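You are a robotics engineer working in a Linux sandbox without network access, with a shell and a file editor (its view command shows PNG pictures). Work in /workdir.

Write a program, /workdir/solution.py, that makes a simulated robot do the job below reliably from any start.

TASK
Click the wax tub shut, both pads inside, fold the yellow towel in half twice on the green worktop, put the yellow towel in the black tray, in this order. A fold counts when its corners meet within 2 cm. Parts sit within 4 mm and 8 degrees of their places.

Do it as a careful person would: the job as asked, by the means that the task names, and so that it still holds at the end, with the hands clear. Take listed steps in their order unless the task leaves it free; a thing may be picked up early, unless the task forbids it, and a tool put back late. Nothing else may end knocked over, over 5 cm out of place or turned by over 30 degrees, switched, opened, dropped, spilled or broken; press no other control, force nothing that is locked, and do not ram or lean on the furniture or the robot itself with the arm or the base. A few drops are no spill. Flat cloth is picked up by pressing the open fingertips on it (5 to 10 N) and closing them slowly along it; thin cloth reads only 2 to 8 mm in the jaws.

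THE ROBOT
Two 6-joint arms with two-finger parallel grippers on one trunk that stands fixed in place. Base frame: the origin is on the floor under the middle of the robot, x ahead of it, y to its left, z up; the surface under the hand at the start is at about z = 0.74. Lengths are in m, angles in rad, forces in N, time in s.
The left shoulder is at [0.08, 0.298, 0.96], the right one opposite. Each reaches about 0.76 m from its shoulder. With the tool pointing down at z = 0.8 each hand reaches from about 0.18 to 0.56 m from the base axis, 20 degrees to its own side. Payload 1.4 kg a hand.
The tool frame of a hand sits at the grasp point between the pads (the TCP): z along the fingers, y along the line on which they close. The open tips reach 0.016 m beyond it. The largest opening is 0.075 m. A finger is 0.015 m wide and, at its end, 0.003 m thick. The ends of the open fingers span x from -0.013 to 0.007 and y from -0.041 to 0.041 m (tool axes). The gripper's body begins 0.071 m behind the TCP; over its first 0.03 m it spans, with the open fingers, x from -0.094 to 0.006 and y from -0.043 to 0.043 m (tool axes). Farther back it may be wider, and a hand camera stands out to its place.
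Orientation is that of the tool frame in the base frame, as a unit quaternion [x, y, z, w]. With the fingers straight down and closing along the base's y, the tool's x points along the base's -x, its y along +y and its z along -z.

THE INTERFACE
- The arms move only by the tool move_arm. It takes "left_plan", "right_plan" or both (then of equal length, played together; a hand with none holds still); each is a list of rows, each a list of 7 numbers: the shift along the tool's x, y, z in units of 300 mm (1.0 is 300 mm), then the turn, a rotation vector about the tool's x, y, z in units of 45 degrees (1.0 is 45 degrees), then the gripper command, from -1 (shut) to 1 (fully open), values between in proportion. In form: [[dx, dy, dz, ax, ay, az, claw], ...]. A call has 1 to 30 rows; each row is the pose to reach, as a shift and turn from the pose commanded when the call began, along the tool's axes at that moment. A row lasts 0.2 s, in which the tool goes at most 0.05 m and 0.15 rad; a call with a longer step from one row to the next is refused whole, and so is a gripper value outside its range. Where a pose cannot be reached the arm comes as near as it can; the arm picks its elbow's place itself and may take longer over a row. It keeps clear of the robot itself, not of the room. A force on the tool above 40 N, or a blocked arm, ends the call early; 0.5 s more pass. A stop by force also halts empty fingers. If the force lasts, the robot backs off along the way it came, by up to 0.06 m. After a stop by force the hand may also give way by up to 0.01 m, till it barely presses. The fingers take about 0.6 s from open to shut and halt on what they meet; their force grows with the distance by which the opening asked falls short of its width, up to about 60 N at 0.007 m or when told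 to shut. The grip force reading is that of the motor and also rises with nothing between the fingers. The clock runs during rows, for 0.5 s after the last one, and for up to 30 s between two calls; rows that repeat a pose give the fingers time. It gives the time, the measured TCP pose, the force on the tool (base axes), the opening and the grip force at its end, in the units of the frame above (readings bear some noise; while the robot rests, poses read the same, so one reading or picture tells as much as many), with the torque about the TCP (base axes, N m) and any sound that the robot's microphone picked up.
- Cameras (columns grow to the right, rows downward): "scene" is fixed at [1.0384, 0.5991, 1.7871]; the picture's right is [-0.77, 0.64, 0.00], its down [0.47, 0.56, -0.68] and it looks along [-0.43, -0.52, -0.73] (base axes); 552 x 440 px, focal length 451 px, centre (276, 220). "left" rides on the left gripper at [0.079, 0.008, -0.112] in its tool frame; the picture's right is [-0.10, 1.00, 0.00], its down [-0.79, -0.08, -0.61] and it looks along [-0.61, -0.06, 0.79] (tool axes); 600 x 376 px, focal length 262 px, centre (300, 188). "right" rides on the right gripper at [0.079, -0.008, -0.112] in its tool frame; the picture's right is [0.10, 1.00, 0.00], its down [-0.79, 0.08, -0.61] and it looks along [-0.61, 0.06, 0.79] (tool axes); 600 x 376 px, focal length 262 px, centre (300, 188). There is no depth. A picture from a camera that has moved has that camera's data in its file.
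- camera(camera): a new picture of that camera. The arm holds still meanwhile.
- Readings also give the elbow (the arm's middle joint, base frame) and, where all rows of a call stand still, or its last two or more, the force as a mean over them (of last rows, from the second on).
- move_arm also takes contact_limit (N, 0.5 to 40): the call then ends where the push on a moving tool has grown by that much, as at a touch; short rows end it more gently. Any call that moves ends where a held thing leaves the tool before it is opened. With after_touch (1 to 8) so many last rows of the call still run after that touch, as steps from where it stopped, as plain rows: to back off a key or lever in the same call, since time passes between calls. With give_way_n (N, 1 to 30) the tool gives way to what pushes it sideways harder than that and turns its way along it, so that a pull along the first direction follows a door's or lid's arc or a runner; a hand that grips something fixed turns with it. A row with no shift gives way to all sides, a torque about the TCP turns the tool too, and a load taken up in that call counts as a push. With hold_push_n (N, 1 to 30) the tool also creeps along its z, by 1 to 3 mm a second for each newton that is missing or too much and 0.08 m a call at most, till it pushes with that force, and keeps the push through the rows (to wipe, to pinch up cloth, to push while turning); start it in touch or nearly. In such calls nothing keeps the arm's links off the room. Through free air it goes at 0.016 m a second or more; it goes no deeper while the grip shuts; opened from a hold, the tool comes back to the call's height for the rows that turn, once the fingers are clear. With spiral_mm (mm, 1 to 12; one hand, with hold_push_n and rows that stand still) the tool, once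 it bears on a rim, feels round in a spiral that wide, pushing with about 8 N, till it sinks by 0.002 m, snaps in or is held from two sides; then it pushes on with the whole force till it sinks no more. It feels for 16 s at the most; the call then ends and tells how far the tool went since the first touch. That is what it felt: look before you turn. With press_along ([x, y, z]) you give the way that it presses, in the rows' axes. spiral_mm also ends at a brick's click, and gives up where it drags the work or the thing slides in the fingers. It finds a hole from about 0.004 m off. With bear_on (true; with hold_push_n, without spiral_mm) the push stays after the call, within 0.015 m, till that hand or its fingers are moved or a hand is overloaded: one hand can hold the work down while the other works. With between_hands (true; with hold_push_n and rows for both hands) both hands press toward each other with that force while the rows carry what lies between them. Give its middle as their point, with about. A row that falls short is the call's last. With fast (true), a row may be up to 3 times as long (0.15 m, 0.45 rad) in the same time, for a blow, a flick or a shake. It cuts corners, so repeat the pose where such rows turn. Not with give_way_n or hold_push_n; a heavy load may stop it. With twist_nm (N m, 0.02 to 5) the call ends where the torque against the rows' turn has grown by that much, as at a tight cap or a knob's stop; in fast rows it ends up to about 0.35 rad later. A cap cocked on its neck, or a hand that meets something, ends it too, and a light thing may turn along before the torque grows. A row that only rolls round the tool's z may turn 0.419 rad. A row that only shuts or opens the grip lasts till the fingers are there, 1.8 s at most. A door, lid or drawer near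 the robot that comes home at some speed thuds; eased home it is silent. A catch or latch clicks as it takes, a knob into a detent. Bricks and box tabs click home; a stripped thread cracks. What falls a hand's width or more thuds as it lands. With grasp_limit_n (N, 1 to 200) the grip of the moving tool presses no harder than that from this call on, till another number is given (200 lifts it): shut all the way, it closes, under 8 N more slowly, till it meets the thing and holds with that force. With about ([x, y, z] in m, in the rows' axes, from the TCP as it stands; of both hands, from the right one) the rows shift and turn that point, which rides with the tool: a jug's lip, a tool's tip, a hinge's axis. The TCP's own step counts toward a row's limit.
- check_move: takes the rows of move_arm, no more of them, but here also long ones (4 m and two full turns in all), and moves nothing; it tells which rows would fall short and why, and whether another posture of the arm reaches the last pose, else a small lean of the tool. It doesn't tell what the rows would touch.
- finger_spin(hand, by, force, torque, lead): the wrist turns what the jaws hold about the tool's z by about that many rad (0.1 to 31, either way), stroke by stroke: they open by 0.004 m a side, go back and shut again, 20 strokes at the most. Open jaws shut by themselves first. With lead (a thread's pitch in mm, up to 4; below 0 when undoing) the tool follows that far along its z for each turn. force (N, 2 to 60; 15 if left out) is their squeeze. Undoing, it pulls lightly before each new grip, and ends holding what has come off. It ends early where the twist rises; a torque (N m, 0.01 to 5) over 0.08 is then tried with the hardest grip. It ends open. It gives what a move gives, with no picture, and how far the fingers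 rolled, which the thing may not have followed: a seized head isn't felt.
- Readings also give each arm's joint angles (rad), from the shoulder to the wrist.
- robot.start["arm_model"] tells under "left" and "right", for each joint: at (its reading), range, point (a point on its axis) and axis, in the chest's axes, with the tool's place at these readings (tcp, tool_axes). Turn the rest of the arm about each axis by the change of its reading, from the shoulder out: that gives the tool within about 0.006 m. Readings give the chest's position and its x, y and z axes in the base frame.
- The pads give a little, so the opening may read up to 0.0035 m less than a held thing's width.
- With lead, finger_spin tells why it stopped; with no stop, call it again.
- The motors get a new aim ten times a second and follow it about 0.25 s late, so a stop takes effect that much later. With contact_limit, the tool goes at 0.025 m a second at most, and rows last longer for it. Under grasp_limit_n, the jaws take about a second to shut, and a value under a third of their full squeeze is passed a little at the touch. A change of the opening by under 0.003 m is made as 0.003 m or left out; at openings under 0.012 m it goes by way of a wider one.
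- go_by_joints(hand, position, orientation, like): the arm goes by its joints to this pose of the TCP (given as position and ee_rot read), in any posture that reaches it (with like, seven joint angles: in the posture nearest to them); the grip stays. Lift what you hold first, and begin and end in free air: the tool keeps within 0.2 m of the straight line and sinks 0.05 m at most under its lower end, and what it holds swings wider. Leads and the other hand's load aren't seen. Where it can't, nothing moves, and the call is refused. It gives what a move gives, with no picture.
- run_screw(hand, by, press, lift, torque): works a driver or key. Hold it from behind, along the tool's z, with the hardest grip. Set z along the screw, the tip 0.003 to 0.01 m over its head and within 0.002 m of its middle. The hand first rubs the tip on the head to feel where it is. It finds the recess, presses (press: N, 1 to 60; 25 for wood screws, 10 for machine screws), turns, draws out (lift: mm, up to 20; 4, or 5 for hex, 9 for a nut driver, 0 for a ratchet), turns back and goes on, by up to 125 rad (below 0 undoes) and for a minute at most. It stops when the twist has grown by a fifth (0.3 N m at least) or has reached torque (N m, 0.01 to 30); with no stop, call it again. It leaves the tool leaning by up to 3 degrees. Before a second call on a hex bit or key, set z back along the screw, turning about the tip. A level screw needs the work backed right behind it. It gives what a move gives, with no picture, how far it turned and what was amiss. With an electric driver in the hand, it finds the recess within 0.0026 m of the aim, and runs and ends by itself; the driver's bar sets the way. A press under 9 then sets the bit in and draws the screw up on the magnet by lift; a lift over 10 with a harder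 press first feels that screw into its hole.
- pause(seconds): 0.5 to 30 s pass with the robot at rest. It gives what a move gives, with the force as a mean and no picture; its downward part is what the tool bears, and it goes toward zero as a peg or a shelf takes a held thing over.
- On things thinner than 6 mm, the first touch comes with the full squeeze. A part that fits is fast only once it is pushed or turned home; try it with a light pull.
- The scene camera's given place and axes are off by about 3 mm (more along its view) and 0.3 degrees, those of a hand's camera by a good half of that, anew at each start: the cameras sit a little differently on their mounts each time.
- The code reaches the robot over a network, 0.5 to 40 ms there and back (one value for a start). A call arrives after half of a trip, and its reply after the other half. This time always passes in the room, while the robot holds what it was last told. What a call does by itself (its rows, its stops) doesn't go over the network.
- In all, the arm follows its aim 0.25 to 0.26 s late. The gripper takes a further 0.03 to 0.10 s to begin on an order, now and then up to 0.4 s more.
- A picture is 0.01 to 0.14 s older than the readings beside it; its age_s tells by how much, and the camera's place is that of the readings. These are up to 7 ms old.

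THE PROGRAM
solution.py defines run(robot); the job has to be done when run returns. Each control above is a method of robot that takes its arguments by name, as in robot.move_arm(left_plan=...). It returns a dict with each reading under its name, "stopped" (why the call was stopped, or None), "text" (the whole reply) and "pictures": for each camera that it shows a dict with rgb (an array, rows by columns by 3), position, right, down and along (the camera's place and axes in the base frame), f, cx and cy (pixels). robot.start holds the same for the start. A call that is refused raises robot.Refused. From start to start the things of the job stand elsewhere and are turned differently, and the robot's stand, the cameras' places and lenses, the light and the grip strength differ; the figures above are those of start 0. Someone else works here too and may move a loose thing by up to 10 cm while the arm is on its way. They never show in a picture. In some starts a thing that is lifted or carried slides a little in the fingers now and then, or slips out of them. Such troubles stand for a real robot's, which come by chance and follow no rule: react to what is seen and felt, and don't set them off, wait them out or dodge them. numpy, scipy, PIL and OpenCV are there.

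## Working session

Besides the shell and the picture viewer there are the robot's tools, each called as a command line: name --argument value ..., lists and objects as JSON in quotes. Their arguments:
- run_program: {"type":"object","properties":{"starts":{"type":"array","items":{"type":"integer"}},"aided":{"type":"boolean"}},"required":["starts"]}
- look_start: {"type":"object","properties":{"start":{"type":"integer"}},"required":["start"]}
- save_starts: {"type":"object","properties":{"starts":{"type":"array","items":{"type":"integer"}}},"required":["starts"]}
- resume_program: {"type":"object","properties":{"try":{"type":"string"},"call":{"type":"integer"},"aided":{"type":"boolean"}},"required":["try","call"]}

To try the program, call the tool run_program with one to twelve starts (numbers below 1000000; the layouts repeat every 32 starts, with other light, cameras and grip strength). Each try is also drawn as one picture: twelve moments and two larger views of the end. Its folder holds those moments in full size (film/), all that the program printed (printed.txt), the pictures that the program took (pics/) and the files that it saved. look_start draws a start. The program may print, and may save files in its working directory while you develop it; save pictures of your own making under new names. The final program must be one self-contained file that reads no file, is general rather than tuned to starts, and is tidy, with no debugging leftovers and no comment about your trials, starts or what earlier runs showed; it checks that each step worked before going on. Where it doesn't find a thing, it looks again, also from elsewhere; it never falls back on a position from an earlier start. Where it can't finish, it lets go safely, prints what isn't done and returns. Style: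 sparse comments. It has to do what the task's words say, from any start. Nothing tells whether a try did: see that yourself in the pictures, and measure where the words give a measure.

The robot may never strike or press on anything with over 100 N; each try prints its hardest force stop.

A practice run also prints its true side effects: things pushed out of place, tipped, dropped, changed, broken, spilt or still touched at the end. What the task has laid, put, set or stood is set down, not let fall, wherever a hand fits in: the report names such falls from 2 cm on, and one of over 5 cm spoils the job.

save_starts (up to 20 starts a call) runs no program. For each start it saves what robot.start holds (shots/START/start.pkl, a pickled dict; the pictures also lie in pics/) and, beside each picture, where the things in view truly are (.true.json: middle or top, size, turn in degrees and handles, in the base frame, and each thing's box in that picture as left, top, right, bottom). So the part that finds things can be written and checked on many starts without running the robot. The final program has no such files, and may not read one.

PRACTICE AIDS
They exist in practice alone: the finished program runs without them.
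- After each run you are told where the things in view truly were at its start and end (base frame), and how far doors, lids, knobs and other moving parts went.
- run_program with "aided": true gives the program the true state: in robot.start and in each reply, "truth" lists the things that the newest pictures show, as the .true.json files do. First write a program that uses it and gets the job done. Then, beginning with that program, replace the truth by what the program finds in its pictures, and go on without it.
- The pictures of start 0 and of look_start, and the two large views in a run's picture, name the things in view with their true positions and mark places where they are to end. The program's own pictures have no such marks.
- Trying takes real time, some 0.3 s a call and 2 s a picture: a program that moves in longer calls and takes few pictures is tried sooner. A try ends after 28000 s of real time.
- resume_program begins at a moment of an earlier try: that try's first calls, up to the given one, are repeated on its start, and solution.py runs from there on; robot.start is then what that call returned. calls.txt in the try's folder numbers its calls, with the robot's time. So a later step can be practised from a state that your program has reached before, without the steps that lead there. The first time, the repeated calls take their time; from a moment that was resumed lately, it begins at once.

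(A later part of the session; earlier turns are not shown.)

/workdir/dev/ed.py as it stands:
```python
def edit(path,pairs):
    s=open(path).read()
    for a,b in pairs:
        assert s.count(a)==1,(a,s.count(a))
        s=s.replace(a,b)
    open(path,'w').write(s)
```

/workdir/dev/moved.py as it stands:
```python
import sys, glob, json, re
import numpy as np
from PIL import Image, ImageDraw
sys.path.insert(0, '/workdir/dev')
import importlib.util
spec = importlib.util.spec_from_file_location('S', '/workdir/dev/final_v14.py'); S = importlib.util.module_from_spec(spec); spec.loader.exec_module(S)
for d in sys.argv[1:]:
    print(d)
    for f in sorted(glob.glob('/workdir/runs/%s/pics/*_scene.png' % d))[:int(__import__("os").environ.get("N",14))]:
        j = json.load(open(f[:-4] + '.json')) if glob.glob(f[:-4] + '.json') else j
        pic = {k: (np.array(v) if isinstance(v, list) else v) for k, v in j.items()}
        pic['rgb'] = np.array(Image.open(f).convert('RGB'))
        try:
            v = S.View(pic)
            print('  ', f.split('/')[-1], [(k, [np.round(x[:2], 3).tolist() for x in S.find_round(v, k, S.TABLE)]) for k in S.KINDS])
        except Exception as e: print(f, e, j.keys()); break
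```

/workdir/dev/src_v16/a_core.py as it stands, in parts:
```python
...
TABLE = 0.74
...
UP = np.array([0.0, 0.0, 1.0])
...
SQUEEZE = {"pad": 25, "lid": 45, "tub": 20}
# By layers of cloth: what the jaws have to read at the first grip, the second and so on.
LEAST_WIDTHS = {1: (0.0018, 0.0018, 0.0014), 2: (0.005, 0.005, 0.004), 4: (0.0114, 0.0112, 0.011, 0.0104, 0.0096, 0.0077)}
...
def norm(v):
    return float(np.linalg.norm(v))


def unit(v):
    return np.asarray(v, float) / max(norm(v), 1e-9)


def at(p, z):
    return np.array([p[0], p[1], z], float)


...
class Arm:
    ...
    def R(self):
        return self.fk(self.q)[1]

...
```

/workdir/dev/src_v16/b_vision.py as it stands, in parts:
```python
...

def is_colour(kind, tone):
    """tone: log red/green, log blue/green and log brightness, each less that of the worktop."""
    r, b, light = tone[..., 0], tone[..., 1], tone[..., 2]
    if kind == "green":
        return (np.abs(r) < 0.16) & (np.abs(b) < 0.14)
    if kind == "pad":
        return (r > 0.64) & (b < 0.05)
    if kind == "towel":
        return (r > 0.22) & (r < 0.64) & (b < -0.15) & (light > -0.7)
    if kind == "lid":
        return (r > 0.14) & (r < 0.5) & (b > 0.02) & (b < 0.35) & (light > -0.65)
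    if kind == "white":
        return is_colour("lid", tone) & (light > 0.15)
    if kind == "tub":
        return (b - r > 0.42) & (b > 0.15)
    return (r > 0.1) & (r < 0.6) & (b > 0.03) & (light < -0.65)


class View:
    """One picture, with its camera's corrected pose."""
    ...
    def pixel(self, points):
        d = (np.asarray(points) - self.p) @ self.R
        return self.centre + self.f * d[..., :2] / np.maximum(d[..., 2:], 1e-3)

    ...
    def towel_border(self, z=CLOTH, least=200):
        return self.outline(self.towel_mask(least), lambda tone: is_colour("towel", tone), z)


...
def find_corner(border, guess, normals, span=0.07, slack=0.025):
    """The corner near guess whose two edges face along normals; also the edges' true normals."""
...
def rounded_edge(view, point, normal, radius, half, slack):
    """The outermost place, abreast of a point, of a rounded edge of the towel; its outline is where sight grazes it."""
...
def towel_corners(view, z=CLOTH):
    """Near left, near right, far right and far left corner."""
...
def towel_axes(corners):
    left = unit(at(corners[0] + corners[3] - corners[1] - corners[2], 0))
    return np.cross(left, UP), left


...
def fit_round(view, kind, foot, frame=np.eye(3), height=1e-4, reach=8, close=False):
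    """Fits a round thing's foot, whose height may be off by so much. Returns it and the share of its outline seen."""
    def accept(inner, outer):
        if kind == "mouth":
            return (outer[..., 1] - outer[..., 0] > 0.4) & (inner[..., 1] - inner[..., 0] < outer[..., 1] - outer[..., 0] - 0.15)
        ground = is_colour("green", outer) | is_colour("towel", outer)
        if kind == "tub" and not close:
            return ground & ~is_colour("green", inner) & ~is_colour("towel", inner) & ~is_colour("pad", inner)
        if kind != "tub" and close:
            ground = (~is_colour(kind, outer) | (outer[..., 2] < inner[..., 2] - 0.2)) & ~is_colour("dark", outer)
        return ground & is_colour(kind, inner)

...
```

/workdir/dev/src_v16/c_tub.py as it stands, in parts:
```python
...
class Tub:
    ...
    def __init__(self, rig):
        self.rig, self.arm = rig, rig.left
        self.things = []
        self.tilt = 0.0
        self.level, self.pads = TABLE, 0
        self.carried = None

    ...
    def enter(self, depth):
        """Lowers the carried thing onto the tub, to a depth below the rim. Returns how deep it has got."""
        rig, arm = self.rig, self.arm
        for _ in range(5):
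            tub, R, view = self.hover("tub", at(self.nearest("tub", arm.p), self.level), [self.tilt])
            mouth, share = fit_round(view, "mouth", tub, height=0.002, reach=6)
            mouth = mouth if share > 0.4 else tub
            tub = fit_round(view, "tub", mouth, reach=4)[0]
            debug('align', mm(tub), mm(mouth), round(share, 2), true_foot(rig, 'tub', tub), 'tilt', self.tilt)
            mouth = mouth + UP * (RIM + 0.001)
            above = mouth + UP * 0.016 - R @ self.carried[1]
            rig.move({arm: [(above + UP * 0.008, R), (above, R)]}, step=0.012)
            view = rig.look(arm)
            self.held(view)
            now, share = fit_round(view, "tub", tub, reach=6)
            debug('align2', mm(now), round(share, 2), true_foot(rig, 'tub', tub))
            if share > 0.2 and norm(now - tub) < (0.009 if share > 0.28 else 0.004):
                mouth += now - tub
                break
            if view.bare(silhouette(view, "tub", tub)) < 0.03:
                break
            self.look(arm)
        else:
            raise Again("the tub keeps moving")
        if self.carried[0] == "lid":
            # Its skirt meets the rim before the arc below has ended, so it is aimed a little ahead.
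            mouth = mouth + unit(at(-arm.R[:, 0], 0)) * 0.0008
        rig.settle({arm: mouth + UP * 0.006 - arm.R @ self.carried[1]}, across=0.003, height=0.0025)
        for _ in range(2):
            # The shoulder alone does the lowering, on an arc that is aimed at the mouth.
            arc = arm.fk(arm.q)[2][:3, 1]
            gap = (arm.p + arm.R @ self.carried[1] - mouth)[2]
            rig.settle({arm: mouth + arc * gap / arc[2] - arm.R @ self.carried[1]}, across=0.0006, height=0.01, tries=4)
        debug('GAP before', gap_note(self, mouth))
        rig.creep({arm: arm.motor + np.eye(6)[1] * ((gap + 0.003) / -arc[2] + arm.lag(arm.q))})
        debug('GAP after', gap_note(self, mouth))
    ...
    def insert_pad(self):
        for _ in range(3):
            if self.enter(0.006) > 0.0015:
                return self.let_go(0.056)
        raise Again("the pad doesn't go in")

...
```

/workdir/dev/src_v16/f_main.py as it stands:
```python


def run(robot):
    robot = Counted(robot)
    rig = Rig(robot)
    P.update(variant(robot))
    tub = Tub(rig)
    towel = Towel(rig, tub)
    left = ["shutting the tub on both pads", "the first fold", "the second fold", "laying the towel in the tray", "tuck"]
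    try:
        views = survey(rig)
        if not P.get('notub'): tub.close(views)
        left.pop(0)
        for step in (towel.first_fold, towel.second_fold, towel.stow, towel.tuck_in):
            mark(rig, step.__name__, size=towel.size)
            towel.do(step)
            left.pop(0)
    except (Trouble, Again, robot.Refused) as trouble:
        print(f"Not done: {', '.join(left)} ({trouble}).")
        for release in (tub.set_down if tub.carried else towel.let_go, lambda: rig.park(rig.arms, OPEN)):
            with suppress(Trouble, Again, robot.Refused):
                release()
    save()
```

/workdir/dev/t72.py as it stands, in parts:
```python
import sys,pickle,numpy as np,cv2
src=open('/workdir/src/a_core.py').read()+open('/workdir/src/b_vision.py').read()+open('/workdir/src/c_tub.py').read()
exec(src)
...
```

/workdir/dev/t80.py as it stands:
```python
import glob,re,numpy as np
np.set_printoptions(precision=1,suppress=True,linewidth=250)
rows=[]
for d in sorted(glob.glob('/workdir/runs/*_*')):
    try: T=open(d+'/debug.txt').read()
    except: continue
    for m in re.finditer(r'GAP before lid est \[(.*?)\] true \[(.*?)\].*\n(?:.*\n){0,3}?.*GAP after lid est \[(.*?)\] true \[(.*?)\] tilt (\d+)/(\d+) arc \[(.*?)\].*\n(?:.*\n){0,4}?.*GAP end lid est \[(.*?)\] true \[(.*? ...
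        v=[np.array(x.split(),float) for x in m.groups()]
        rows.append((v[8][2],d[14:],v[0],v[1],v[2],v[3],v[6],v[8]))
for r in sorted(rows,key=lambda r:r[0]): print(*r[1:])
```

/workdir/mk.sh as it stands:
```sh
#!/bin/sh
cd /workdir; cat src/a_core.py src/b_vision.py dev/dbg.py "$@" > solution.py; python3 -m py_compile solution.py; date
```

```bash
cd /workdir && python3 - <<'E'
exec(open('dev/ed.py').read())
edit('src/b_vision.py',[
('''def is_colour(kind, tone):''','''def blueness(tone):
    return tone[..., 1] - tone[..., 0]


def is_colour(kind, tone):'''),
('''            return (outer[..., 1] - outer[..., 0] > 0.4) & (inner[..., 1] - inner[..., 0] < outer[..., 1] - outer[..., 0] - 0.15)
''','''            return (blueness(outer) > 0.4) & (blueness(inner) < blueness(outer) - 0.15)
'''),
('''        if kind == "tub" and not close:
            return ground & ~is_colour("green", inner) & ~is_colour("towel", inner) & ~is_colour("pad", inner)
        if kind != "tub" and close:
''','''        if kind == "tub" and close:
            # Its foot is faint against its shadow, and the label's lower edge mustn't pass for it.
            return ground & (blueness(inner) > np.maximum(blueness(outer), 0) + 0.1)
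        if kind == "tub":
            return ground & ~is_colour("green", inner) & ~is_colour("towel", inner) & ~is_colour("pad", inner)
        if close:
''')])
edit('src/a_core.py',[
('''# By layers of cloth''','''# Where a part is aimed at its first entry into the tub, its second and so on: ahead and to the left, as the hand looks.
AIMS = [(0.0012, 0.0), (0.0012, 0.0), (-0.0003, 0.0), (0.0027, 0.0), (0.0012, 0.0015), (0.0012, -0.0015)]
# By layers of cloth''')])
edit('src/c_tub.py',[
('''        self.level, self.pads = TABLE, 0
''','''        self.level, self.pads, self.entries = TABLE, 0, 0
'''),
('''tub = fit_round(view, "tub", mouth, reach=4)[0]''','''tub = fit_round(view, "tub", mouth, reach=4, close=True)[0]'''),
('''now, share = fit_round(view, "tub", tub, reach=6)''','''now, share = fit_round(view, "tub", tub, reach=12, close=True)'''),
('''if share > 0.2 and norm(now - tub) < (0.009 if share > 0.28 else 0.004):''','''if share > 0.16 and norm(now - tub) < (0.009 if share > 0.22 else 0.006):'''),
('''        if self.carried[0] == "lid":
            # Its skirt meets the rim before the arc below has ended, so it is aimed a little ahead.
            mouth = mouth + unit(at(-arm.R[:, 0], 0)) * 0.0008
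''','''        ahead = unit(at(-arm.R[:, 0], 0))
        mouth = mouth + np.dot(AIMS[self.entries % len(AIMS)], [ahead, np.cross(UP, ahead)])
        self.entries += 1
'''),
('''            if self.enter(0.006) > 0.0015:
''','''            if self.enter(0.006) > 0.0015:
                self.entries = 0
''')])
E
cat src/f_tub.py; ./mk.sh src/c_tub.py src/d_towel.py src/e_survey.py src/f_tub.py
```

```text
def run(robot):
    robot = Counted(robot)
    rig = Rig(robot)
    P.update(variant(robot))
    tub = Tub(rig)
    try:
        tub.close(survey(rig))
        print("tub done")
    except (Trouble, Again, robot.Refused) as trouble:
        import traceback
        debug(traceback.format_exc())
        print(f"Not done: ({trouble}).")
    save()
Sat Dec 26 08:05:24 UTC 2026
```

run_program --starts '[721,433,753,1016,376,1139,1142,1018,690,691,692,693]' --aided true

```text
start 721: the program ran to its end; ended at 146 s after 146 calls; force stops 0; side effects: none; picture: runs/185_start721/film.png
truly, at the start (base frame, m): wax tub middle [0.53, 0.262, 0.772], turned 104.0 degrees; wax pad middle [0.428, 0.327, 0.748], turned 67.0 degrees; wax pad middle [0.315, 0.404, 0.748], turned 23.0 degrees; tub lid middle [0.322, 0.304, 0.747], turned -85.0 degrees; yellow towel middle [0.539, 0.043, 0.744], its own corners [[0.351, 0.201, 0.744], [0.371, -0.142, 0.743], [0.728, -0.124, 0.745], [0.704, 0.231, 0.744]], 98% lying open; green worktop top [0.602, 0.0, 0.74], turned -90.0 degrees; black tray top [0.46, -0.35, 0.744], turned -90.0 degrees; black tray middle [0.46, -0.35, 0.76], turned -90.0 degrees
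truly, at the end (base frame, m): wax tub middle [0.533, 0.26, 0.772], turned 105.0 degrees; tub lid middle [0.533, 0.26, 0.799], turned 12.0 degrees; yellow towel middle [0.539, 0.043, 0.744], its own corners [[0.351, 0.201, 0.744], [0.371, -0.142, 0.743], [0.728, -0.124, 0.745], [0.704, 0.231, 0.744]], 98% lying open; green worktop top [0.602, 0.0, 0.74], turned -90.0 degrees; black tray top [0.46, -0.35, 0.744], turned -90.0 degrees; black tray middle [0.46, -0.35, 0.76], turned -90.0 degrees
tub done

start 433: the program ran to its end; ended at 148 s after 146 calls; force stops 0; side effects: none; picture: runs/185_start433/film.png
truly, at the start (base frame, m): wax tub middle [0.53, 0.262, 0.772], turned 104.0 degrees; wax pad middle [0.428, 0.327, 0.748], turned 67.0 degrees; wax pad middle [0.315, 0.404, 0.748], turned 23.0 degrees; tub lid middle [0.322, 0.304, 0.747], turned -85.0 degrees; yellow towel middle [0.539, 0.043, 0.744], its own corners [[0.351, 0.201, 0.744], [0.371, -0.142, 0.743], [0.728, -0.124, 0.745], [0.704, 0.231, 0.744]], 98% lying open; green worktop top [0.602, 0.0, 0.74], turned -90.0 degrees; black tray top [0.46, -0.35, 0.744], turned -90.0 degrees; black tray middle [0.46, -0.35, 0.76], turned -90.0 degrees
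truly, at the end (base frame, m): wax tub middle [0.533, 0.262, 0.772], turned 105.0 degrees; tub lid middle [0.533, 0.262, 0.799], turned 9.0 degrees; yellow towel middle [0.539, 0.043, 0.744], its own corners [[0.351, 0.201, 0.744], [0.371, -0.142, 0.743], [0.728, -0.124, 0.745], [0.704, 0.231, 0.744]], 98% lying open; green worktop top [0.602, 0.0, 0.74], turned -90.0 degrees; black tray top [0.46, -0.35, 0.744], turned -90.0 degrees; black tray middle [0.46, -0.35, 0.76], turned -90.0 degrees
tub done

start 753: the program ran to its end; ended at 145 s after 144 calls; force stops 0; side effects: none; picture: runs/185_start753/film.png
truly, at the start (base frame, m): wax tub middle [0.53, 0.262, 0.772], turned 104.0 degrees; wax pad middle [0.428, 0.327, 0.748], turned 67.0 degrees; wax pad middle [0.315, 0.404, 0.748], turned 23.0 degrees; tub lid middle [0.322, 0.304, 0.747], turned -85.0 degrees; yellow towel middle [0.539, 0.043, 0.744], its own corners [[0.351, 0.201, 0.744], [0.372, -0.142, 0.743], [0.728, -0.124, 0.745], [0.704, 0.231, 0.744]], 98% lying open; green worktop top [0.602, 0.0, 0.74], turned -90.0 degrees; black tray top [0.46, -0.35, 0.744], turned -90.0 degrees; black tray middle [0.46, -0.35, 0.76], turned -90.0 degrees
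truly, at the end (base frame, m): wax tub middle [0.535, 0.26, 0.772], turned 105.0 degrees; tub lid middle [0.535, 0.26, 0.799], turned 10.0 degrees; yellow towel middle [0.539, 0.043, 0.744], its own corners [[0.351, 0.201, 0.744], [0.372, -0.142, 0.743], [0.728, -0.124, 0.745], [0.704, 0.231, 0.744]], 98% lying open; green worktop top [0.602, 0.0, 0.74], turned -90.0 degrees; black tray top [0.46, -0.35, 0.744], turned -90.0 degrees; black tray middle [0.46, -0.35, 0.76], turned -90.0 degrees
tub done

start 1016: the program ran to its end; ended at 144 s after 159 calls; force stops 0; side effects: none; picture: runs/185_start1016/film.png
truly, at the start (base frame, m): wax tub middle [0.499, 0.211, 0.772], turned -107.0 degrees; wax pad middle [0.4, 0.306, 0.748], turned -57.0 degrees; wax pad middle [0.279, 0.285, 0.748], turned 52.0 degrees; tub lid middle [0.35, 0.464, 0.747], turned 10.0 degrees; yellow towel middle [0.448, -0.032, 0.744], its own corners [[0.251, 0.113, 0.744], [0.293, -0.227, 0.743], [0.647, -0.186, 0.745], [0.601, 0.167, 0.744]], 98% lying open; green worktop top [0.552, -0.05, 0.74], turned -90.0 degrees; black tray top [0.41, -0.4, 0.744], turned -90.0 degrees; red tray middle [0.31, 0.86, 0.753], turned -90.0 degrees
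truly, at the end (base frame, m): wax tub middle [0.501, 0.209, 0.772], turned -114.0 degrees; tub lid middle [0.501, 0.209, 0.799], turned 27.0 degrees; yellow towel middle [0.448, -0.032, 0.744], its own corners [[0.251, 0.113, 0.744], [0.293, -0.227, 0.743], [0.647, -0.186, 0.745], [0.601, 0.167, 0.744]], 98% lying open; green worktop top [0.552, -0.05, 0.74], turned -90.0 degrees; black tray top [0.41, -0.4, 0.744], turned -90.0 degrees; black tray middle [0.41, -0.4, 0.76], turned -90.0 degrees
tub done

start 376: the program ran to its end; ended at 153 s after 172 calls; force stops 0; side effects: none; picture: runs/185_start376/film.png
truly, at the start (base frame, m): wax tub middle [0.499, 0.211, 0.772], turned -107.0 degrees; wax pad middle [0.4, 0.306, 0.748], turned -57.0 degrees; wax pad middle [0.279, 0.285, 0.748], turned 52.0 degrees; tub lid middle [0.35, 0.464, 0.747], turned 10.0 degrees; yellow towel middle [0.448, -0.032, 0.744], its own corners [[0.251, 0.113, 0.744], [0.293, -0.227, 0.743], [0.647, -0.186, 0.745], [0.601, 0.167, 0.744]], 98% lying open; green worktop top [0.552, -0.05, 0.74], turned -90.0 degrees; black tray top [0.41, -0.4, 0.744], turned -90.0 degrees
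truly, at the end (base frame, m): wax tub middle [0.497, 0.21, 0.772], turned -107.0 degrees; tub lid middle [0.497, 0.21, 0.799], turned 8.0 degrees; yellow towel middle [0.448, -0.032, 0.744], its own corners [[0.251, 0.113, 0.744], [0.293, -0.227, 0.743], [0.647, -0.186, 0.745], [0.601, 0.167, 0.744]], 98% lying open; green worktop top [0.552, -0.05, 0.74], turned -90.0 degrees; black tray top [0.41, -0.4, 0.744], turned -90.0 degrees; black tray middle [0.41, -0.4, 0.76], turned -90.0 degrees
tub done

start 1139: the program ran to its end; ended at 173 s after 157 calls; force stops 0; side effects: none; picture: runs/185_start1139/film.png
truly, at the start (base frame, m): wax tub middle [0.488, 0.405, 0.772], turned 141.0 degrees; wax pad middle [0.659, 0.24, 0.748], turned 0.0 degrees; wax pad middle [0.575, 0.167, 0.748], turned 83.0 degrees; tub lid middle [0.394, 0.114, 0.747], turned 21.0 degrees; yellow towel middle [0.594, -0.083, 0.744], its own corners [[0.394, 0.059, 0.744], [0.442, -0.28, 0.743], [0.796, -0.234, 0.745], [0.744, 0.118, 0.744]], 98% lying open; green worktop top [0.652, -0.1, 0.74], turned -90.0 degrees; black tray top [0.51, -0.45, 0.744], turned -90.0 degrees
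truly, at the end (base frame, m): wax tub middle [0.487, 0.405, 0.772], turned 141.0 degrees; tub lid middle [0.487, 0.405, 0.799], turned 5.0 degrees; yellow towel middle [0.594, -0.083, 0.744], its own corners [[0.394, 0.059, 0.744], [0.442, -0.28, 0.743], [0.796, -0.234, 0.745], [0.744, 0.118, 0.744]], 98% lying open; green worktop top [0.652, -0.1, 0.74], turned -90.0 degrees; black tray top [0.51, -0.45, 0.744], turned -90.0 degrees; black tray middle [0.51, -0.45, 0.76], turned -90.0 degrees
tub done

start 1142: the program ran to its end; ended at 148 s after 164 calls; force stops 0; side effects: none; picture: runs/185_start1142/film.png
truly, at the start (base frame, m): wax tub middle [0.308, 0.513, 0.772], turned -179.0 degrees; wax pad middle [0.348, 0.246, 0.748], turned 36.0 degrees; wax pad middle [0.491, 0.424, 0.748], turned 131.0 degrees; tub lid middle [0.335, 0.374, 0.747], turned -47.0 degrees; yellow towel middle [0.431, 0.003, 0.744], its own corners [[0.233, 0.148, 0.744], [0.276, -0.192, 0.743], [0.631, -0.151, 0.745], [0.584, 0.202, 0.744]], 98% lying open; green worktop top [0.502, 0.0, 0.74], turned -90.0 degrees; black tray top [0.36, -0.35, 0.744], turned -90.0 degrees
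truly, at the end (base frame, m): wax tub middle [0.307, 0.512, 0.772], turned -179.0 degrees; tub lid middle [0.307, 0.512, 0.799], turned -20.0 degrees; yellow towel middle [0.431, 0.003, 0.744], its own corners [[0.233, 0.148, 0.744], [0.276, -0.192, 0.743], [0.631, -0.151, 0.745], [0.584, 0.202, 0.744]], 98% lying open; green worktop top [0.502, 0.0, 0.74], turned -90.0 degrees; black tray top [0.36, -0.35, 0.744], turned -90.0 degrees; black tray middle [0.36, -0.35, 0.76], turned -90.0 degrees; red tray middle [0.26, 0.91, 0.753], turned -90.0 degrees
tub done

start 1018: the program ran to its end; ended at 164 s after 155 calls; force stops 0; side effects: none; picture: runs/185_start1018/film.png
truly, at the start (base frame, m): wax tub middle [0.566, 0.531, 0.772], turned 18.0 degrees; wax pad middle [0.428, 0.481, 0.748], turned -167.0 degrees; wax pad middle [0.462, 0.326, 0.748], turned 41.0 degrees; tub lid middle [0.33, 0.576, 0.747], turned -132.0 degrees; yellow towel middle [0.452, 0.058, 0.744], its own corners [[0.254, 0.202, 0.744], [0.298, -0.138, 0.743], [0.652, -0.095, 0.745], [0.604, 0.258, 0.744]], 98% lying open; green worktop top [0.552, 0.05, 0.74], turned -90.0 degrees; black tray top [0.41, -0.3, 0.744], turned -90.0 degrees; black tray middle [0.41, -0.3, 0.76], turned -90.0 degrees
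truly, at the end (base frame, m): wax tub middle [0.546, 0.485, 0.772], turned 14.0 degrees; tub lid middle [0.546, 0.485, 0.799], turned -157.0 degrees; yellow towel middle [0.452, 0.058, 0.744], its own corners [[0.254, 0.202, 0.744], [0.298, -0.138, 0.743], [0.652, -0.095, 0.745], [0.604, 0.258, 0.744]], 98% lying open; green worktop top [0.552, 0.05, 0.74], turned -90.0 degrees; black tray top [0.41, -0.3, 0.744], turned -90.0 degrees; black tray middle [0.41, -0.3, 0.76], turned -90.0 degrees
tub done

start 690: the program ran to its end; ended at 154 s after 169 calls; force stops 0; side effects: none; picture: runs/185_start690/film.png
truly, at the start (base frame, m): wax tub middle [0.49, 0.23, 0.772], turned 114.0 degrees; wax pad middle [0.279, 0.173, 0.748], turned 61.0 degrees; wax pad middle [0.478, 0.42, 0.748], turned 56.0 degrees; tub lid middle [0.282, 0.287, 0.747], turned -72.0 degrees; yellow towel middle [0.465, -0.098, 0.744], its own corners [[0.271, 0.052, 0.744], [0.305, -0.29, 0.743], [0.661, -0.257, 0.745], [0.622, 0.097, 0.744]], 98% lying open; green worktop top [0.552, -0.1, 0.74], turned -90.0 degrees; black tray top [0.41, -0.45, 0.744], turned -90.0 degrees; black tray middle [0.41, -0.45, 0.76], turned -90.0 degrees
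truly, at the end (base frame, m): wax tub middle [0.49, 0.229, 0.772], turned 113.0 degrees; tub lid middle [0.49, 0.229, 0.799], turned -18.0 degrees; yellow towel middle [0.465, -0.098, 0.744], its own corners [[0.271, 0.052, 0.744], [0.305, -0.29, 0.743], [0.661, -0.257, 0.745], [0.622, 0.097, 0.744]], 98% lying open; green worktop top [0.552, -0.1, 0.74], turned -90.0 degrees; black tray top [0.41, -0.45, 0.744], turned -90.0 degrees; black tray middle [0.41, -0.45, 0.76], turned -90.0 degrees
tub done

start 691: the program ran to its end; ended at 176 s after 158 calls; force stops 0; side effects: none; picture: runs/185_start691/film.png
truly, at the start (base frame, m): wax tub middle [0.488, 0.405, 0.772], turned 141.0 degrees; wax pad middle [0.659, 0.239, 0.748], turned 0.0 degrees; wax pad middle [0.575, 0.167, 0.748], turned 83.0 degrees; tub lid middle [0.394, 0.114, 0.747], turned 21.0 degrees; yellow towel middle [0.594, -0.083, 0.744], its own corners [[0.394, 0.059, 0.744], [0.442, -0.281, 0.743], [0.796, -0.234, 0.745], [0.744, 0.118, 0.744]], 98% lying open; green worktop top [0.652, -0.1, 0.74], turned -90.0 degrees; black tray top [0.51, -0.45, 0.744], turned -90.0 degrees
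truly, at the end (base frame, m): wax tub middle [0.487, 0.405, 0.772], turned 141.0 degrees; tub lid middle [0.487, 0.405, 0.799], turned 4.0 degrees; yellow towel middle [0.594, -0.083, 0.744], its own corners [[0.394, 0.059, 0.744], [0.442, -0.281, 0.743], [0.796, -0.234, 0.745], [0.744, 0.118, 0.744]], 98% lying open; green worktop top [0.652, -0.1, 0.74], turned -90.0 degrees; black tray top [0.51, -0.45, 0.744], turned -90.0 degrees; black tray middle [0.51, -0.45, 0.76], turned -90.0 degrees; red tray middle [0.41, 0.81, 0.753], turned -90.0 degrees
tub done

start 692: the program ran to its end; ended at 159 s after 171 calls; force stops 0; side effects: none; picture: runs/185_start692/film.png
truly, at the start (base frame, m): wax tub middle [0.353, 0.288, 0.772], turned -43.0 degrees; wax pad middle [0.306, 0.179, 0.748], turned -144.0 degrees; wax pad middle [0.528, 0.341, 0.748], turned 2.0 degrees; tub lid middle [0.339, 0.379, 0.747], turned -93.0 degrees; yellow towel middle [0.458, -0.028, 0.744], its own corners [[0.264, 0.123, 0.744], [0.298, -0.219, 0.743], [0.653, -0.187, 0.745], [0.616, 0.166, 0.744]], 97% lying open; green worktop top [0.552, -0.05, 0.74], turned -90.0 degrees; black tray top [0.41, -0.4, 0.744], turned -90.0 degrees
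truly, at the end (base frame, m): wax tub middle [0.352, 0.288, 0.772], turned -43.0 degrees; tub lid middle [0.352, 0.288, 0.799], turned -111.0 degrees; yellow towel middle [0.458, -0.028, 0.744], its own corners [[0.264, 0.123, 0.744], [0.298, -0.219, 0.743], [0.653, -0.187, 0.745], [0.616, 0.166, 0.744]], 97% lying open; green worktop top [0.552, -0.05, 0.74], turned -90.0 degrees; black tray top [0.41, -0.4, 0.744], turned -90.0 degrees; black tray middle [0.41, -0.4, 0.76], turned -90.0 degrees
tub done

start 693: the program ran to its end; ended at 165 s after 195 calls; force stops 0; side effects: none; picture: runs/185_start693/film.png
truly, at the start (base frame, m): wax tub middle [0.29, 0.226, 0.772], turned -106.0 degrees; wax pad middle [0.328, 0.371, 0.748], turned -167.0 degrees; wax pad middle [0.631, 0.326, 0.748], turned -173.0 degrees; tub lid middle [0.398, 0.267, 0.747], turned -28.0 degrees; yellow towel middle [0.456, -0.043, 0.744], its own corners [[0.256, 0.098, 0.744], [0.305, -0.241, 0.743], [0.659, -0.193, 0.745], [0.605, 0.159, 0.744]], 98% lying open; green worktop top [0.552, -0.05, 0.74], turned -90.0 degrees; black tray top [0.41, -0.4, 0.744], turned -90.0 degrees
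truly, at the end (base frame, m): wax tub middle [0.29, 0.226, 0.772], turned -107.0 degrees; tub lid middle [0.29, 0.226, 0.799], turned -40.0 degrees; yellow towel middle [0.456, -0.043, 0.744], its own corners [[0.256, 0.098, 0.744], [0.305, -0.241, 0.743], [0.659, -0.193, 0.745], [0.605, 0.159, 0.744]], 98% lying open; green worktop top [0.552, -0.05, 0.74], turned -90.0 degrees; black tray top [0.41, -0.4, 0.744], turned -90.0 degrees; black tray middle [0.41, -0.4, 0.76], turned -90.0 degrees
tub done
```

```bash
cd /workdir && python3 dev/t80.py | grep ^185; grep -c "AGAIN" runs/185_*/debug.txt; grep -h "AGAIN" runs/185_*/debug.txt; grep -c "align2" runs/185_*/debug.txt | tr '\n' ' '; python3 dev/moved.py 185_start1018; grep -E "inspect|align " runs/185_start1018/debug.txt | cut -c1-150; grep -h "entered" runs/185_*/debug.txt | cut -c1-90
```

```text
185_start753 [-0.2 -1.7  8.1] [ 0.8 -2.1  8.5] [ 0.   0.9 -0.7] [ 1.  -0.1  0.5] [0.  0.3] [ -1.    0.1 -12.5]
185_start721 [-0.  -2.2  7.4] [-0.3 -3.   8.5] [ 0.2  1.2 -2.1] [ 0.   0.  -0.5] [0.  0.3] [ -1.    0.1 -11.5]
185_start1018 [2.1 0.5 9.1] [2.2 0.2 7.5] [-0.9  0.4 -0.8] [ 0.   0.  -1.5] [-0.3 -0. ] [  0.9  -0.4 -10.5]
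185_start433 [-0.3 -2.7  7.7] [ 0.7 -3.1  7.5] [ 0.1  2.5 -6.8] [ 0.   0.  -6.5] [0.  0.4] [  0.    0.  -10.5]
185_start690 [ 1.2 -1.2  7.3] [0.8 0.6 7.5] [-0.9  1.7 -0.3] [-0.5  2.2  0.5] [-0.2  0.3] [  0.    0.  -10.5]
185_start376 [ 2.1 -1.3  8.6] [ 1.3 -1.8 10.5] [-1.3  1.1 -2.2] [-0.9  0.5 -0.5] [-0.3  0.2] [ 0.   0.  -9.5]
185_start1016 [ 1.1 -2.2  8.2] [-0.1 -1.4  8.5] [-0.4  0.1 -1.1] [-0.7  0.7 -0.5] [-0.2  0.3] [ 0.   0.  -8.5]
185_start691 [1.6 2.  7.4] [0.7 2.1 7.5] [-0.6 -1.2 -2.7] [ 0.   0.  -2.5] [-0.2 -0.3] [-0.7 -0.7 -8.5]
185_start692 [ 3.8 -0.5  7.8] [3.  0.1 6.5] [-0.6 -0.4  0.1] [-1.  -0.  -0.5] [-0.6  0. ] [ 1.   0.  -8.5]
185_start693 [ 3.6 -0.4  7.2] [ 4.4 -0.8  7.5] [-1.6 -0.3  0.1] [0.  0.  0.5] [-0.7  0. ] [ 0.   0.  -7.5]
185_start1139 [1.  2.2 8.2] [0.7 2.1 9.5] [-0.8 -0.5 -2.4] [ 0.   0.  -1.5] [-0.2 -0.3] [ 0.7  0.7 -6.5]
185_start1142 [2.4 0.5 7.1] [2.1 0.9 8.5] [-1.8  0.6 -1.3] [-2.2  0.6  0.5] [-0.5  0. ] [ 0.7  0.8 -5.5]
runs/185_start1016/debug.txt:0
runs/185_start1018/debug.txt:0
runs/185_start1139/debug.txt:1
runs/185_start1142/debug.txt:0
runs/185_start376/debug.txt:0
runs/185_start433/debug.txt:0
runs/185_start690/debug.txt:0
runs/185_start691/debug.txt:1
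runs/185_start692/debug.txt:1
runs/185_start693/debug.txt:1
runs/185_start721/debug.txt:0
runs/185_start753/debug.txt:0
  43.4 AGAIN the pad needs another grip
  42.5 AGAIN the pad needs another grip
  63.5 AGAIN the pad has moved
  75.7 AGAIN the pad needs another grip
runs/185_start1016/debug.txt:3 runs/185_start1018/debug.txt:3 runs/185_start1139/debug.txt:3 runs/185_start1142/debug.txt:3 runs/185_start376/debug.txt:3 runs/185_start433/debug.txt:3 runs/185_start690/debug.txt:3 runs/185_start691/debug.txt:3 runs/185_start692/debug.txt:3 runs/185_start693/debug.txt:3 runs/185_start721/debug.txt:3 runs/185_start753/debug.txt:3 185_start1018
   000_scene.png [('pad', [[0.475, 0.321], [0.441, 0.474]]), ('lid', [[0.346, 0.566]]), ('tub', [[0.582, 0.52]])]
   001_scene.png [('pad', [[0.475, 0.321], [0.441, 0.474]]), ('lid', [[0.346, 0.566]]), ('tub', [[0.582, 0.52]])]
   023_scene.png [('pad', [[0.475, 0.321], [0.441, 0.474]]), ('lid', [[0.346, 0.566]]), ('tub', [[0.55, 0.473]])]
  26.1 inspect [536.8 485.2 738. ] 0.91 TRUE [535. 483. 740.] tilt 0 0.0 1.0 [[0.74, 0.756, 0], [0.74, 0.756, 0]]
  50.1 align [544.5 480.9 739.4] [544.4 481.2 739.4] 0.81 TRUE [541. 483. 740.] tilt 0 tilt 0.0
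  73.1 inspect [544.6 483.6 738.4] 0.65 TRUE [541. 483. 740.] tilt 0 47.0 0.95 [[0.769, 0.785, 0], [0.74, 0.756, 0]]
  96.3 align [544.4 483.6 737.9] [544.7 483.4 737.9] 0.43 TRUE [541. 483. 740.] tilt 0 tilt 0.3490658503988659
 113.3 inspect [546.7 483.6 737.6] 0.54 TRUE [542. 483. 740.] tilt 0 65.0 0.96 [[0.769, 0.785, 0], [0.785, 0.801, 0]]
 122.1 inspect [549.2 485.2 737.5] 0.73 TRUE [546. 485. 740.] tilt 0 65.0 0.97 [[0.769, 0.785, 0], [0.785, 0.801, 0]]
 145.6 align [548.5 484.1 738.9] [548.6 484.4 738.9] 0.51 TRUE [546. 485. 740.] tilt 0 tilt 0.3490658503988659
  53.1 entered | l tip [497.5 212.2 803.7] F [0.5 0.  0.4] w 44.6 g 23
  95.6 entered | l tip [503.5 210.4 806.5] F [ 1.6 -0.2  0.7] w 44.6 g 22
 135.6 entered | l tip [500.7 209.9 796.4] F [-2.5  1.2  0.7] w 58.4 g 40
  63.7 entered | l tip [543.1 486.1 815.3] F [-1.4  0.2  1.2] w 44.5 g 22
 106.1 entered | l tip [543.6 485.7 809.2] F [-3.6 -2.2  3.9] w 44.8 g 23
 155.5 entered | l tip [549.1 486.4 800.3] F [-3.2 -1.8  5. ] w 58.2 g 45
  87.5 entered | l tip [488.  405.  805.5] F [-0.5 -0.5  0.5] w 44.8 g 22
 126.7 entered | l tip [488.1 408.7 811.3] F [-1.7 -0.8  1.2] w 44.6 g 22
 164.0 entered | l tip [486.4 406.8 800.7] F [-0.8 -1.1  1.3] w 58.0 g 40
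  58.0 entered | l tip [308.6 512.9 810.1] F [ 1.   0.4 -1.3] w 44.7 g 23
 101.2 entered | l tip [310.  514.  812.9] F [-1.4 -0.7  0.9] w 45.0 g 22
 139.0 entered | l tip [310.7 515.5 807.6] F [-1.2 -0.4  1.7] w 58.2 g 44
  55.5 entered | l tip [499.6 212.2 805.6] F [-1.3  0.6  0.8] w 44.8 g 22
  99.8 entered | l tip [499.4 211.7 805.9] F [-1.8  0.7  1.2] w 44.8 g 22
 144.3 entered | l tip [499.9 212.3 798.7] F [-3.1  0.5  0.2] w 58.2 g 40
  56.4 entered | l tip [530.7 262.3 806. ] F [4.5 0.  0.2] w 45.1 g 21
  99.2 entered | l tip [530.4 262.6 809.2] F [-2.9  0.8  0.3] w 45.1 g 22
 138.5 entered | l tip [531.6 262.5 799. ] F [1.7 0.5 0.1] w 58.3 g 43
  55.5 entered | l tip [493.6 237.1 810.5] F [0.4 0.1 1.5] w 44.7 g 22
  98.3 entered | l tip [491.6 230.3 809.7] F [-0.6  0.5  0.1] w 45.2 g 22
 145.0 entered | l tip [489.5 233.7 798.9] F [-0.7  0.5  4.9] w 58.3 g 41
  86.9 entered | l tip [487.1 404.9 808. ] F [-1.8 -0.1  1.5] w 44.8 g 22
 128.3 entered | l tip [485.6 408.  810.6] F [-3.2  0.   0.9] w 44.8 g 22
 167.2 entered | l tip [485.5 405.1 799.8] F [-2.3 -0.2  0.3] w 58.0 g 40
  50.7 entered | l tip [351.4 290.2 811.5] F [-1.3  0.4  0.4] w 44.8 g 21
 113.9 entered | l tip [356.  289.9 810.1] F [ 0.   0.8 -0.2] w 44.8 g 20
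 150.1 entered | l tip [353.6 289.9 801. ] F [-0.5  0.6  1.2] w 58.4 g 42
  51.1 entered | l tip [288.4 228.6 811.2] F [-1.1  0.3  2.1] w 44.8 g 25
 116.9 entered | l tip [288.8 228.7 808.5] F [-1.8  0.3  1.1] w 45.1 g 23
 156.5 entered | l tip [290.3 227.5 804.7] F [-0.9  0.5  2. ] w 58.2 g 43
  55.0 entered | l tip [534.8 262.5 811.5] F [-0.2 -0.6  0.6] w 44.9 g 22
  96.4 entered | l tip [532.9 263.1 808.5] F [0.  0.1 1.2] w 45.2 g 22
 139.0 entered | l tip [532.5 261.2 796.2] F [-3.8  0.5  3. ] w 58.1 g 41
  52.6 entered | l tip [533.3 264.4 811.8] F [-2.7 -0.2  0.8] w 44.9 g 21
  91.6 entered | l tip [536.3 263.5 809.8] F [-0.5  0.2  1.6] w 45.1 g 22
 137.7 entered | l tip [535.5 264.8 798.1] F [-3.4  0.5  4.4] w 58.0 g 43
```

```bash
cd /workdir && cat > dev/t81.py <<'E'
exec(open('/workdir/dev/t72.py').read().split("if __name__")[0])
import json
np.set_printoptions(precision=1,suppress=True,linewidth=220)
L=pickle.load(open('/workdir/runs/184_start1201/log.pkl','rb'))
fix=[e for e in L if e[0]=='pic'][-1][3]['scene_fix']
def load(n,run='183_start1201'):
    p='/workdir/runs/%s/pics/%s'%(run,n); j=json.load(open(p+'.json')); j['rgb']=cv2.imread(p+'.png')[...,::-1]
    return View(j,None,fix if 'scene' in n else np.zeros(6))
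v=load('252_scene'); C=towel_corners(v,TABLE+0.008); print(C*1000); ahead,left=towel_axes(C)
print('crease',rounded_edge(load('253_scene'),C[1]+left*0.05,-ahead,0.007,0.045,0.025)*1000)
v=load('269_scene'); c,n=find_corner(v.towel_border(TABLE+0.008),np.array([0.5,0.03,0.748]),[left,ahead],0.12,0.05); print('corner',c*1000,np.array(n)*100)
l2=unit(left+n[0]); a2=np.cross(l2,UP)
far=rounded_edge(load('270_scene'),c-l2*0.05,a2,0.003,0.045,0.025); print('far',far*1000,(c-far)@a2*1000)
for k in ('256_right','259_right','273_right','279_right','287_right','295_right'):
    v=load(k); print(k,v.p*1000)
v=load('292_scene'); print(towel_corners(v,TABLE+0.016)*1000)
def top(v,z,x=(0.28,0.56),y=(-0.22,0.1),s=2000):
    X,Y=np.meshgrid(np.arange(x[1],x[0],-1/s),np.arange(y[1],y[0],-1/s),indexing='ij')
    uv=v.pixel(np.stack([X,Y,np.full_like(X,z)],-1)).astype('f')
    im=cv2.remap(v.rgb[...,::-1].astype(np.uint8),uv[...,0],uv[...,1],cv2.INTER_CUBIC)
    for g in np.arange(0.3,0.56,0.05): im[int((x[1]-g)*s),::4]=(0,0,255)
    for g in np.arange(-0.2,0.1,0.05): im[::4,int((y[1]-g)*s)]=(0,0,255)
    return im
cv2.imwrite('/tmp/z.png',np.vstack([np.hstack([top(load('269_scene'),0.748),top(load('292_scene'),0.76)]),np.hstack([top(load('287_right'),0.75),top(load('295_right'),0.76)])]))
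E
python3 dev/t81.py; grep -A45 "MARK second" runs/184_start1201/debug.txt | grep -v TEXT | cut -c1-200
```

```text
[[ 301.8  201.5  748. ]
 [ 329.6 -157.1  748. ]
 [ 512.3 -142.1  748. ]
 [ 482.5  214.   748. ]]
crease [ 327.8 -107.   747. ]
corner [501.9  38.6 748. ] [[-4.1 99.9  0. ]
 [99.8  6.3  0. ]]
far [501.  -11.6 743. ] 3.912885897059188
256_right [ 344.2 -161.5  932.3]
259_right [ 346.1 -165.9  896.4]
273_right [335.7 -29.2 943.7]
279_right [334.1  13.4 878.7]
287_right [343.3  10.1 893.2]
295_right [ 326.4 -138.1  945.7]
[[ 329.9   44.8  756. ]
 [ 337.2 -131.2  756. ]
 [ 515.5 -137.5  756. ]
 [ 525.6   45.7  756. ]]
 194.3 MARK second_fold 174
 198.2 find [[289.9, 199.4], [316.6, -158.5], [498.7, -146.0], [472.4, 209.2]] [ 1.7  3.9 -0.9  4.2]
 198.2    TOWEL  [[474, 208, 748], [504, -137, 757], [499, -148, 745], [472, 209, 743]] 0.757 0.51
 198.2 pitch 4.0
 198.2 room 68.1
 202.4 approach right [ 416.6 -152.1  748. ] [ 421.2 -151.8  748. ]
 204.8 approach right [ 421.2 -151.8  748. ] [ 421.4 -151.7  748. ]
 208.7 pressed | r tip [ 416.8 -136.3  740.8] F [ 1.6  1.1 10.2] w 48.4 g 0
 223.4 shut | r tip [ 415.1 -128.8  742.6] F [ 1.5 -0.1  3.8] w 7.9 g 21
 224.9 lift | r tip [ 413.6 -129.3  776.9] F [-0.3  0.3 -1.7] w 7.0 g 16
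 226.2    TOWEL lift [[476, 196, 748], [492, -144, 790], [482, -157, 773], [473, 198, 743]] 0.807 0.48
 226.2 back 81.2
 229.6 corner scene right [494.   32.3 748. ]
 229.6    TOWEL far [[496, 30, 748], [496, -187, 900], [481, -209, 888], [493, 31, 743]] 0.915 0.33
 229.6 back 83.6
 233.5 refine right 2 0.8
 233.5    TOWEL refine [[496, 30, 748], [494, -55, 845], [481, -79, 836], [493, 31, 743]] 0.857 0.26
 235.5 miss [[-4.5, -0.4, -2.5]]
 238.9 left [[0.6, 0.7, -5.1]]
 240.2 overhang right [28, 'h'] radius 148.5
 240.2 laid | r tip [413.1  -5.6 762.9] F [1.5 1.5 0.5] w 7.0 g 16
 240.2    TOWEL laid [[496, 30, 748], [491, 6, 789], [478, -39, 781], [494, 31, 743]] 0.792 0.25
 246.0 miss [[-2.6, -1.7, -1.1]]
 248.2 left [[-0.4, 0.1, -2.4]]
 249.4 overhang right [10, 'h'] radius 139.8
 249.4 laid | r tip [412.8 -14.8 764. ] F [1.6 1.5 0.3] w 7.0 g 15
 249.4    TOWEL laid [[496, 30, 748], [493, 4, 784], [481, -44, 781], [494, 31, 743]] 0.792 0.26
 249.4 lean -11.522271029322724
 253.2 FOLD2 | r tip [414.1 -35.6 858.2] F [-0.5 -0.2 -2.3] w 54.9 g 0
 254.4    TOWEL FOLD2 [[496, 30, 748], [495, 24, 754], [489, 19, 762], [494, 31, 743]] 0.775 0.26
 254.4 MARK stow 215
 257.5 find [[317.8, 26.7], [317.0, -153.3], [514.8, -146.2], [500.7, 34.6]] [ 1.4 19.4  2.7  4.5]
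 257.5    TOWEL  [[496, 30, 748], [495, 24, 754], [489, 19, 762], [494, 31, 743]] 0.775 0.26
 257.5 PROBE 0.028 0.068 0.22
 257.5 room 69.4
 261.6 approach right [ 387.9 -150.7  756. ] [ 382.9 -151.5  756. ]
 264.1 approach right [ 382.9 -151.5  756. ] [ 382.6 -152.   756. ]
 269.3 pressed | r tip [ 378.9 -123.1  745.8] F [ 2.4  1.7 10.6] w 73.6 g 0
 274.2 shut | r tip [ 377.3 -113.3  748.4] F [ 0.2 -0.3  4.8] w 14.6 g 45
 275.6 lift | r tip [ 375.  -113.4  778.2] F [ 0.2  0.  -2.4] w 13.9 g 42
 276.8    TOWEL lift [[487, 16, 748], [485, 10, 754], [477, 4, 762], [484, 17, 743]] 0.821 0.21
 282.7 over | r tip [ 432.  -353.8  809.4] F [-5.3  1.5 -0.6] w 13.7 g 41
 283.9    TOWEL over [[536, -237, 752], [534, -242, 758], [537, -254, 764], [536, -239, 747]] 0.853 0.19
 285.6 mid | r tip [ 432.4 -392.3  772.7] F [-3.5  1.4  1.4] w 13.7 g 41
 286.9    TOWEL mid [[530, -251, 752], [528, -256, 758], [531, -270, 765], [531, -253, 747]] 0.816 0.21
 286.9 trailing 99.7
```

View /tmp/z.png

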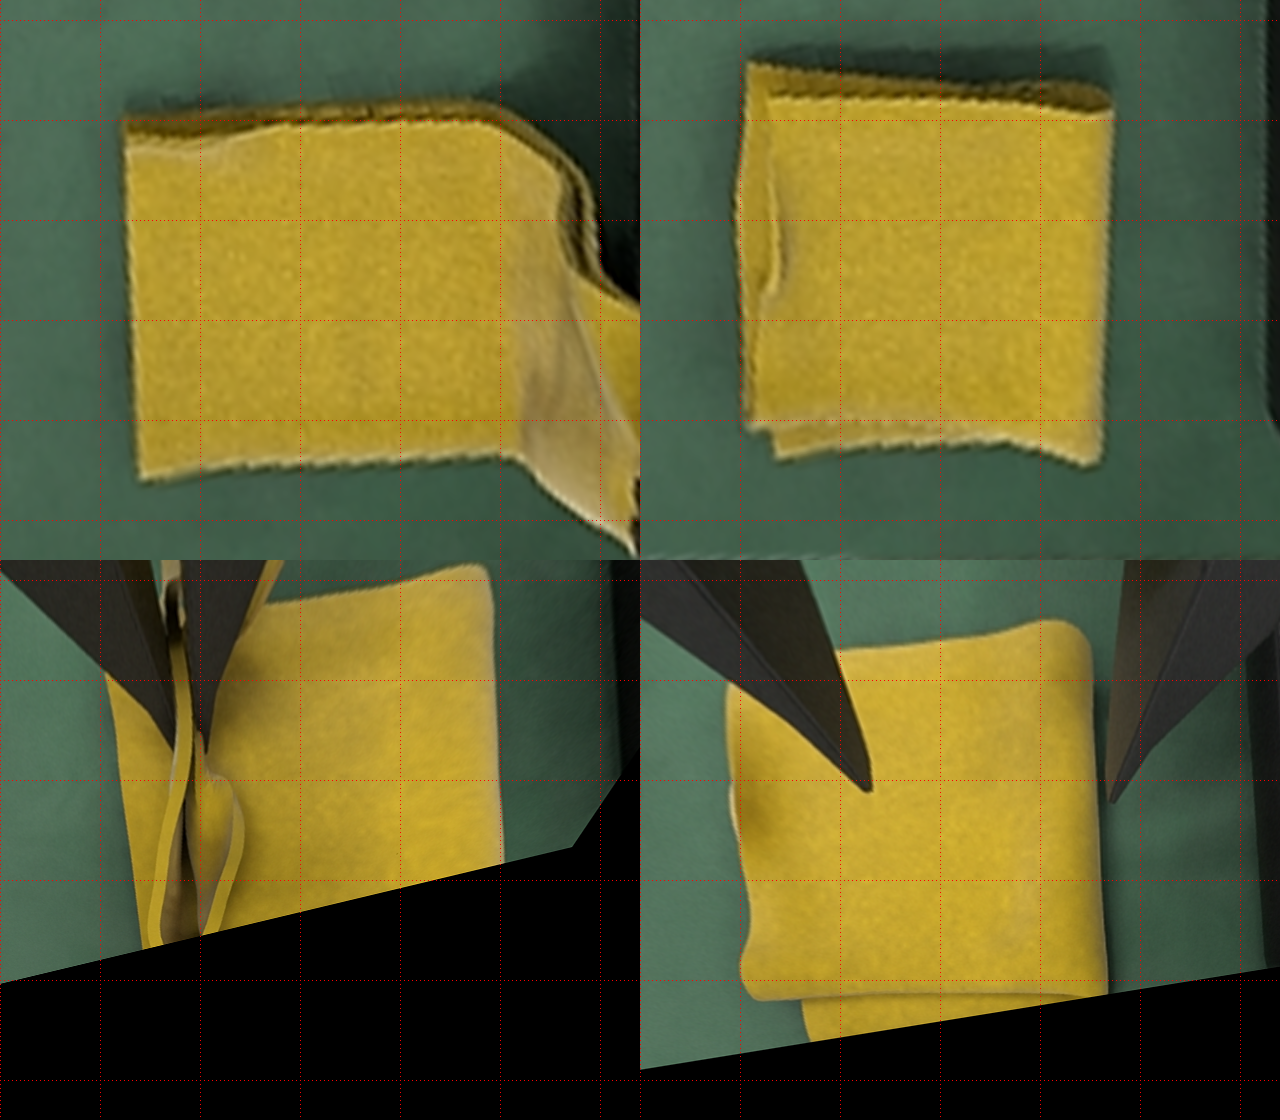

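```bash
cd /workdir && ./mk.sh src/c_tub.py src/d_towel.py src/e_survey.py src/f_main.py
```

```text
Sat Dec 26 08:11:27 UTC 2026
```

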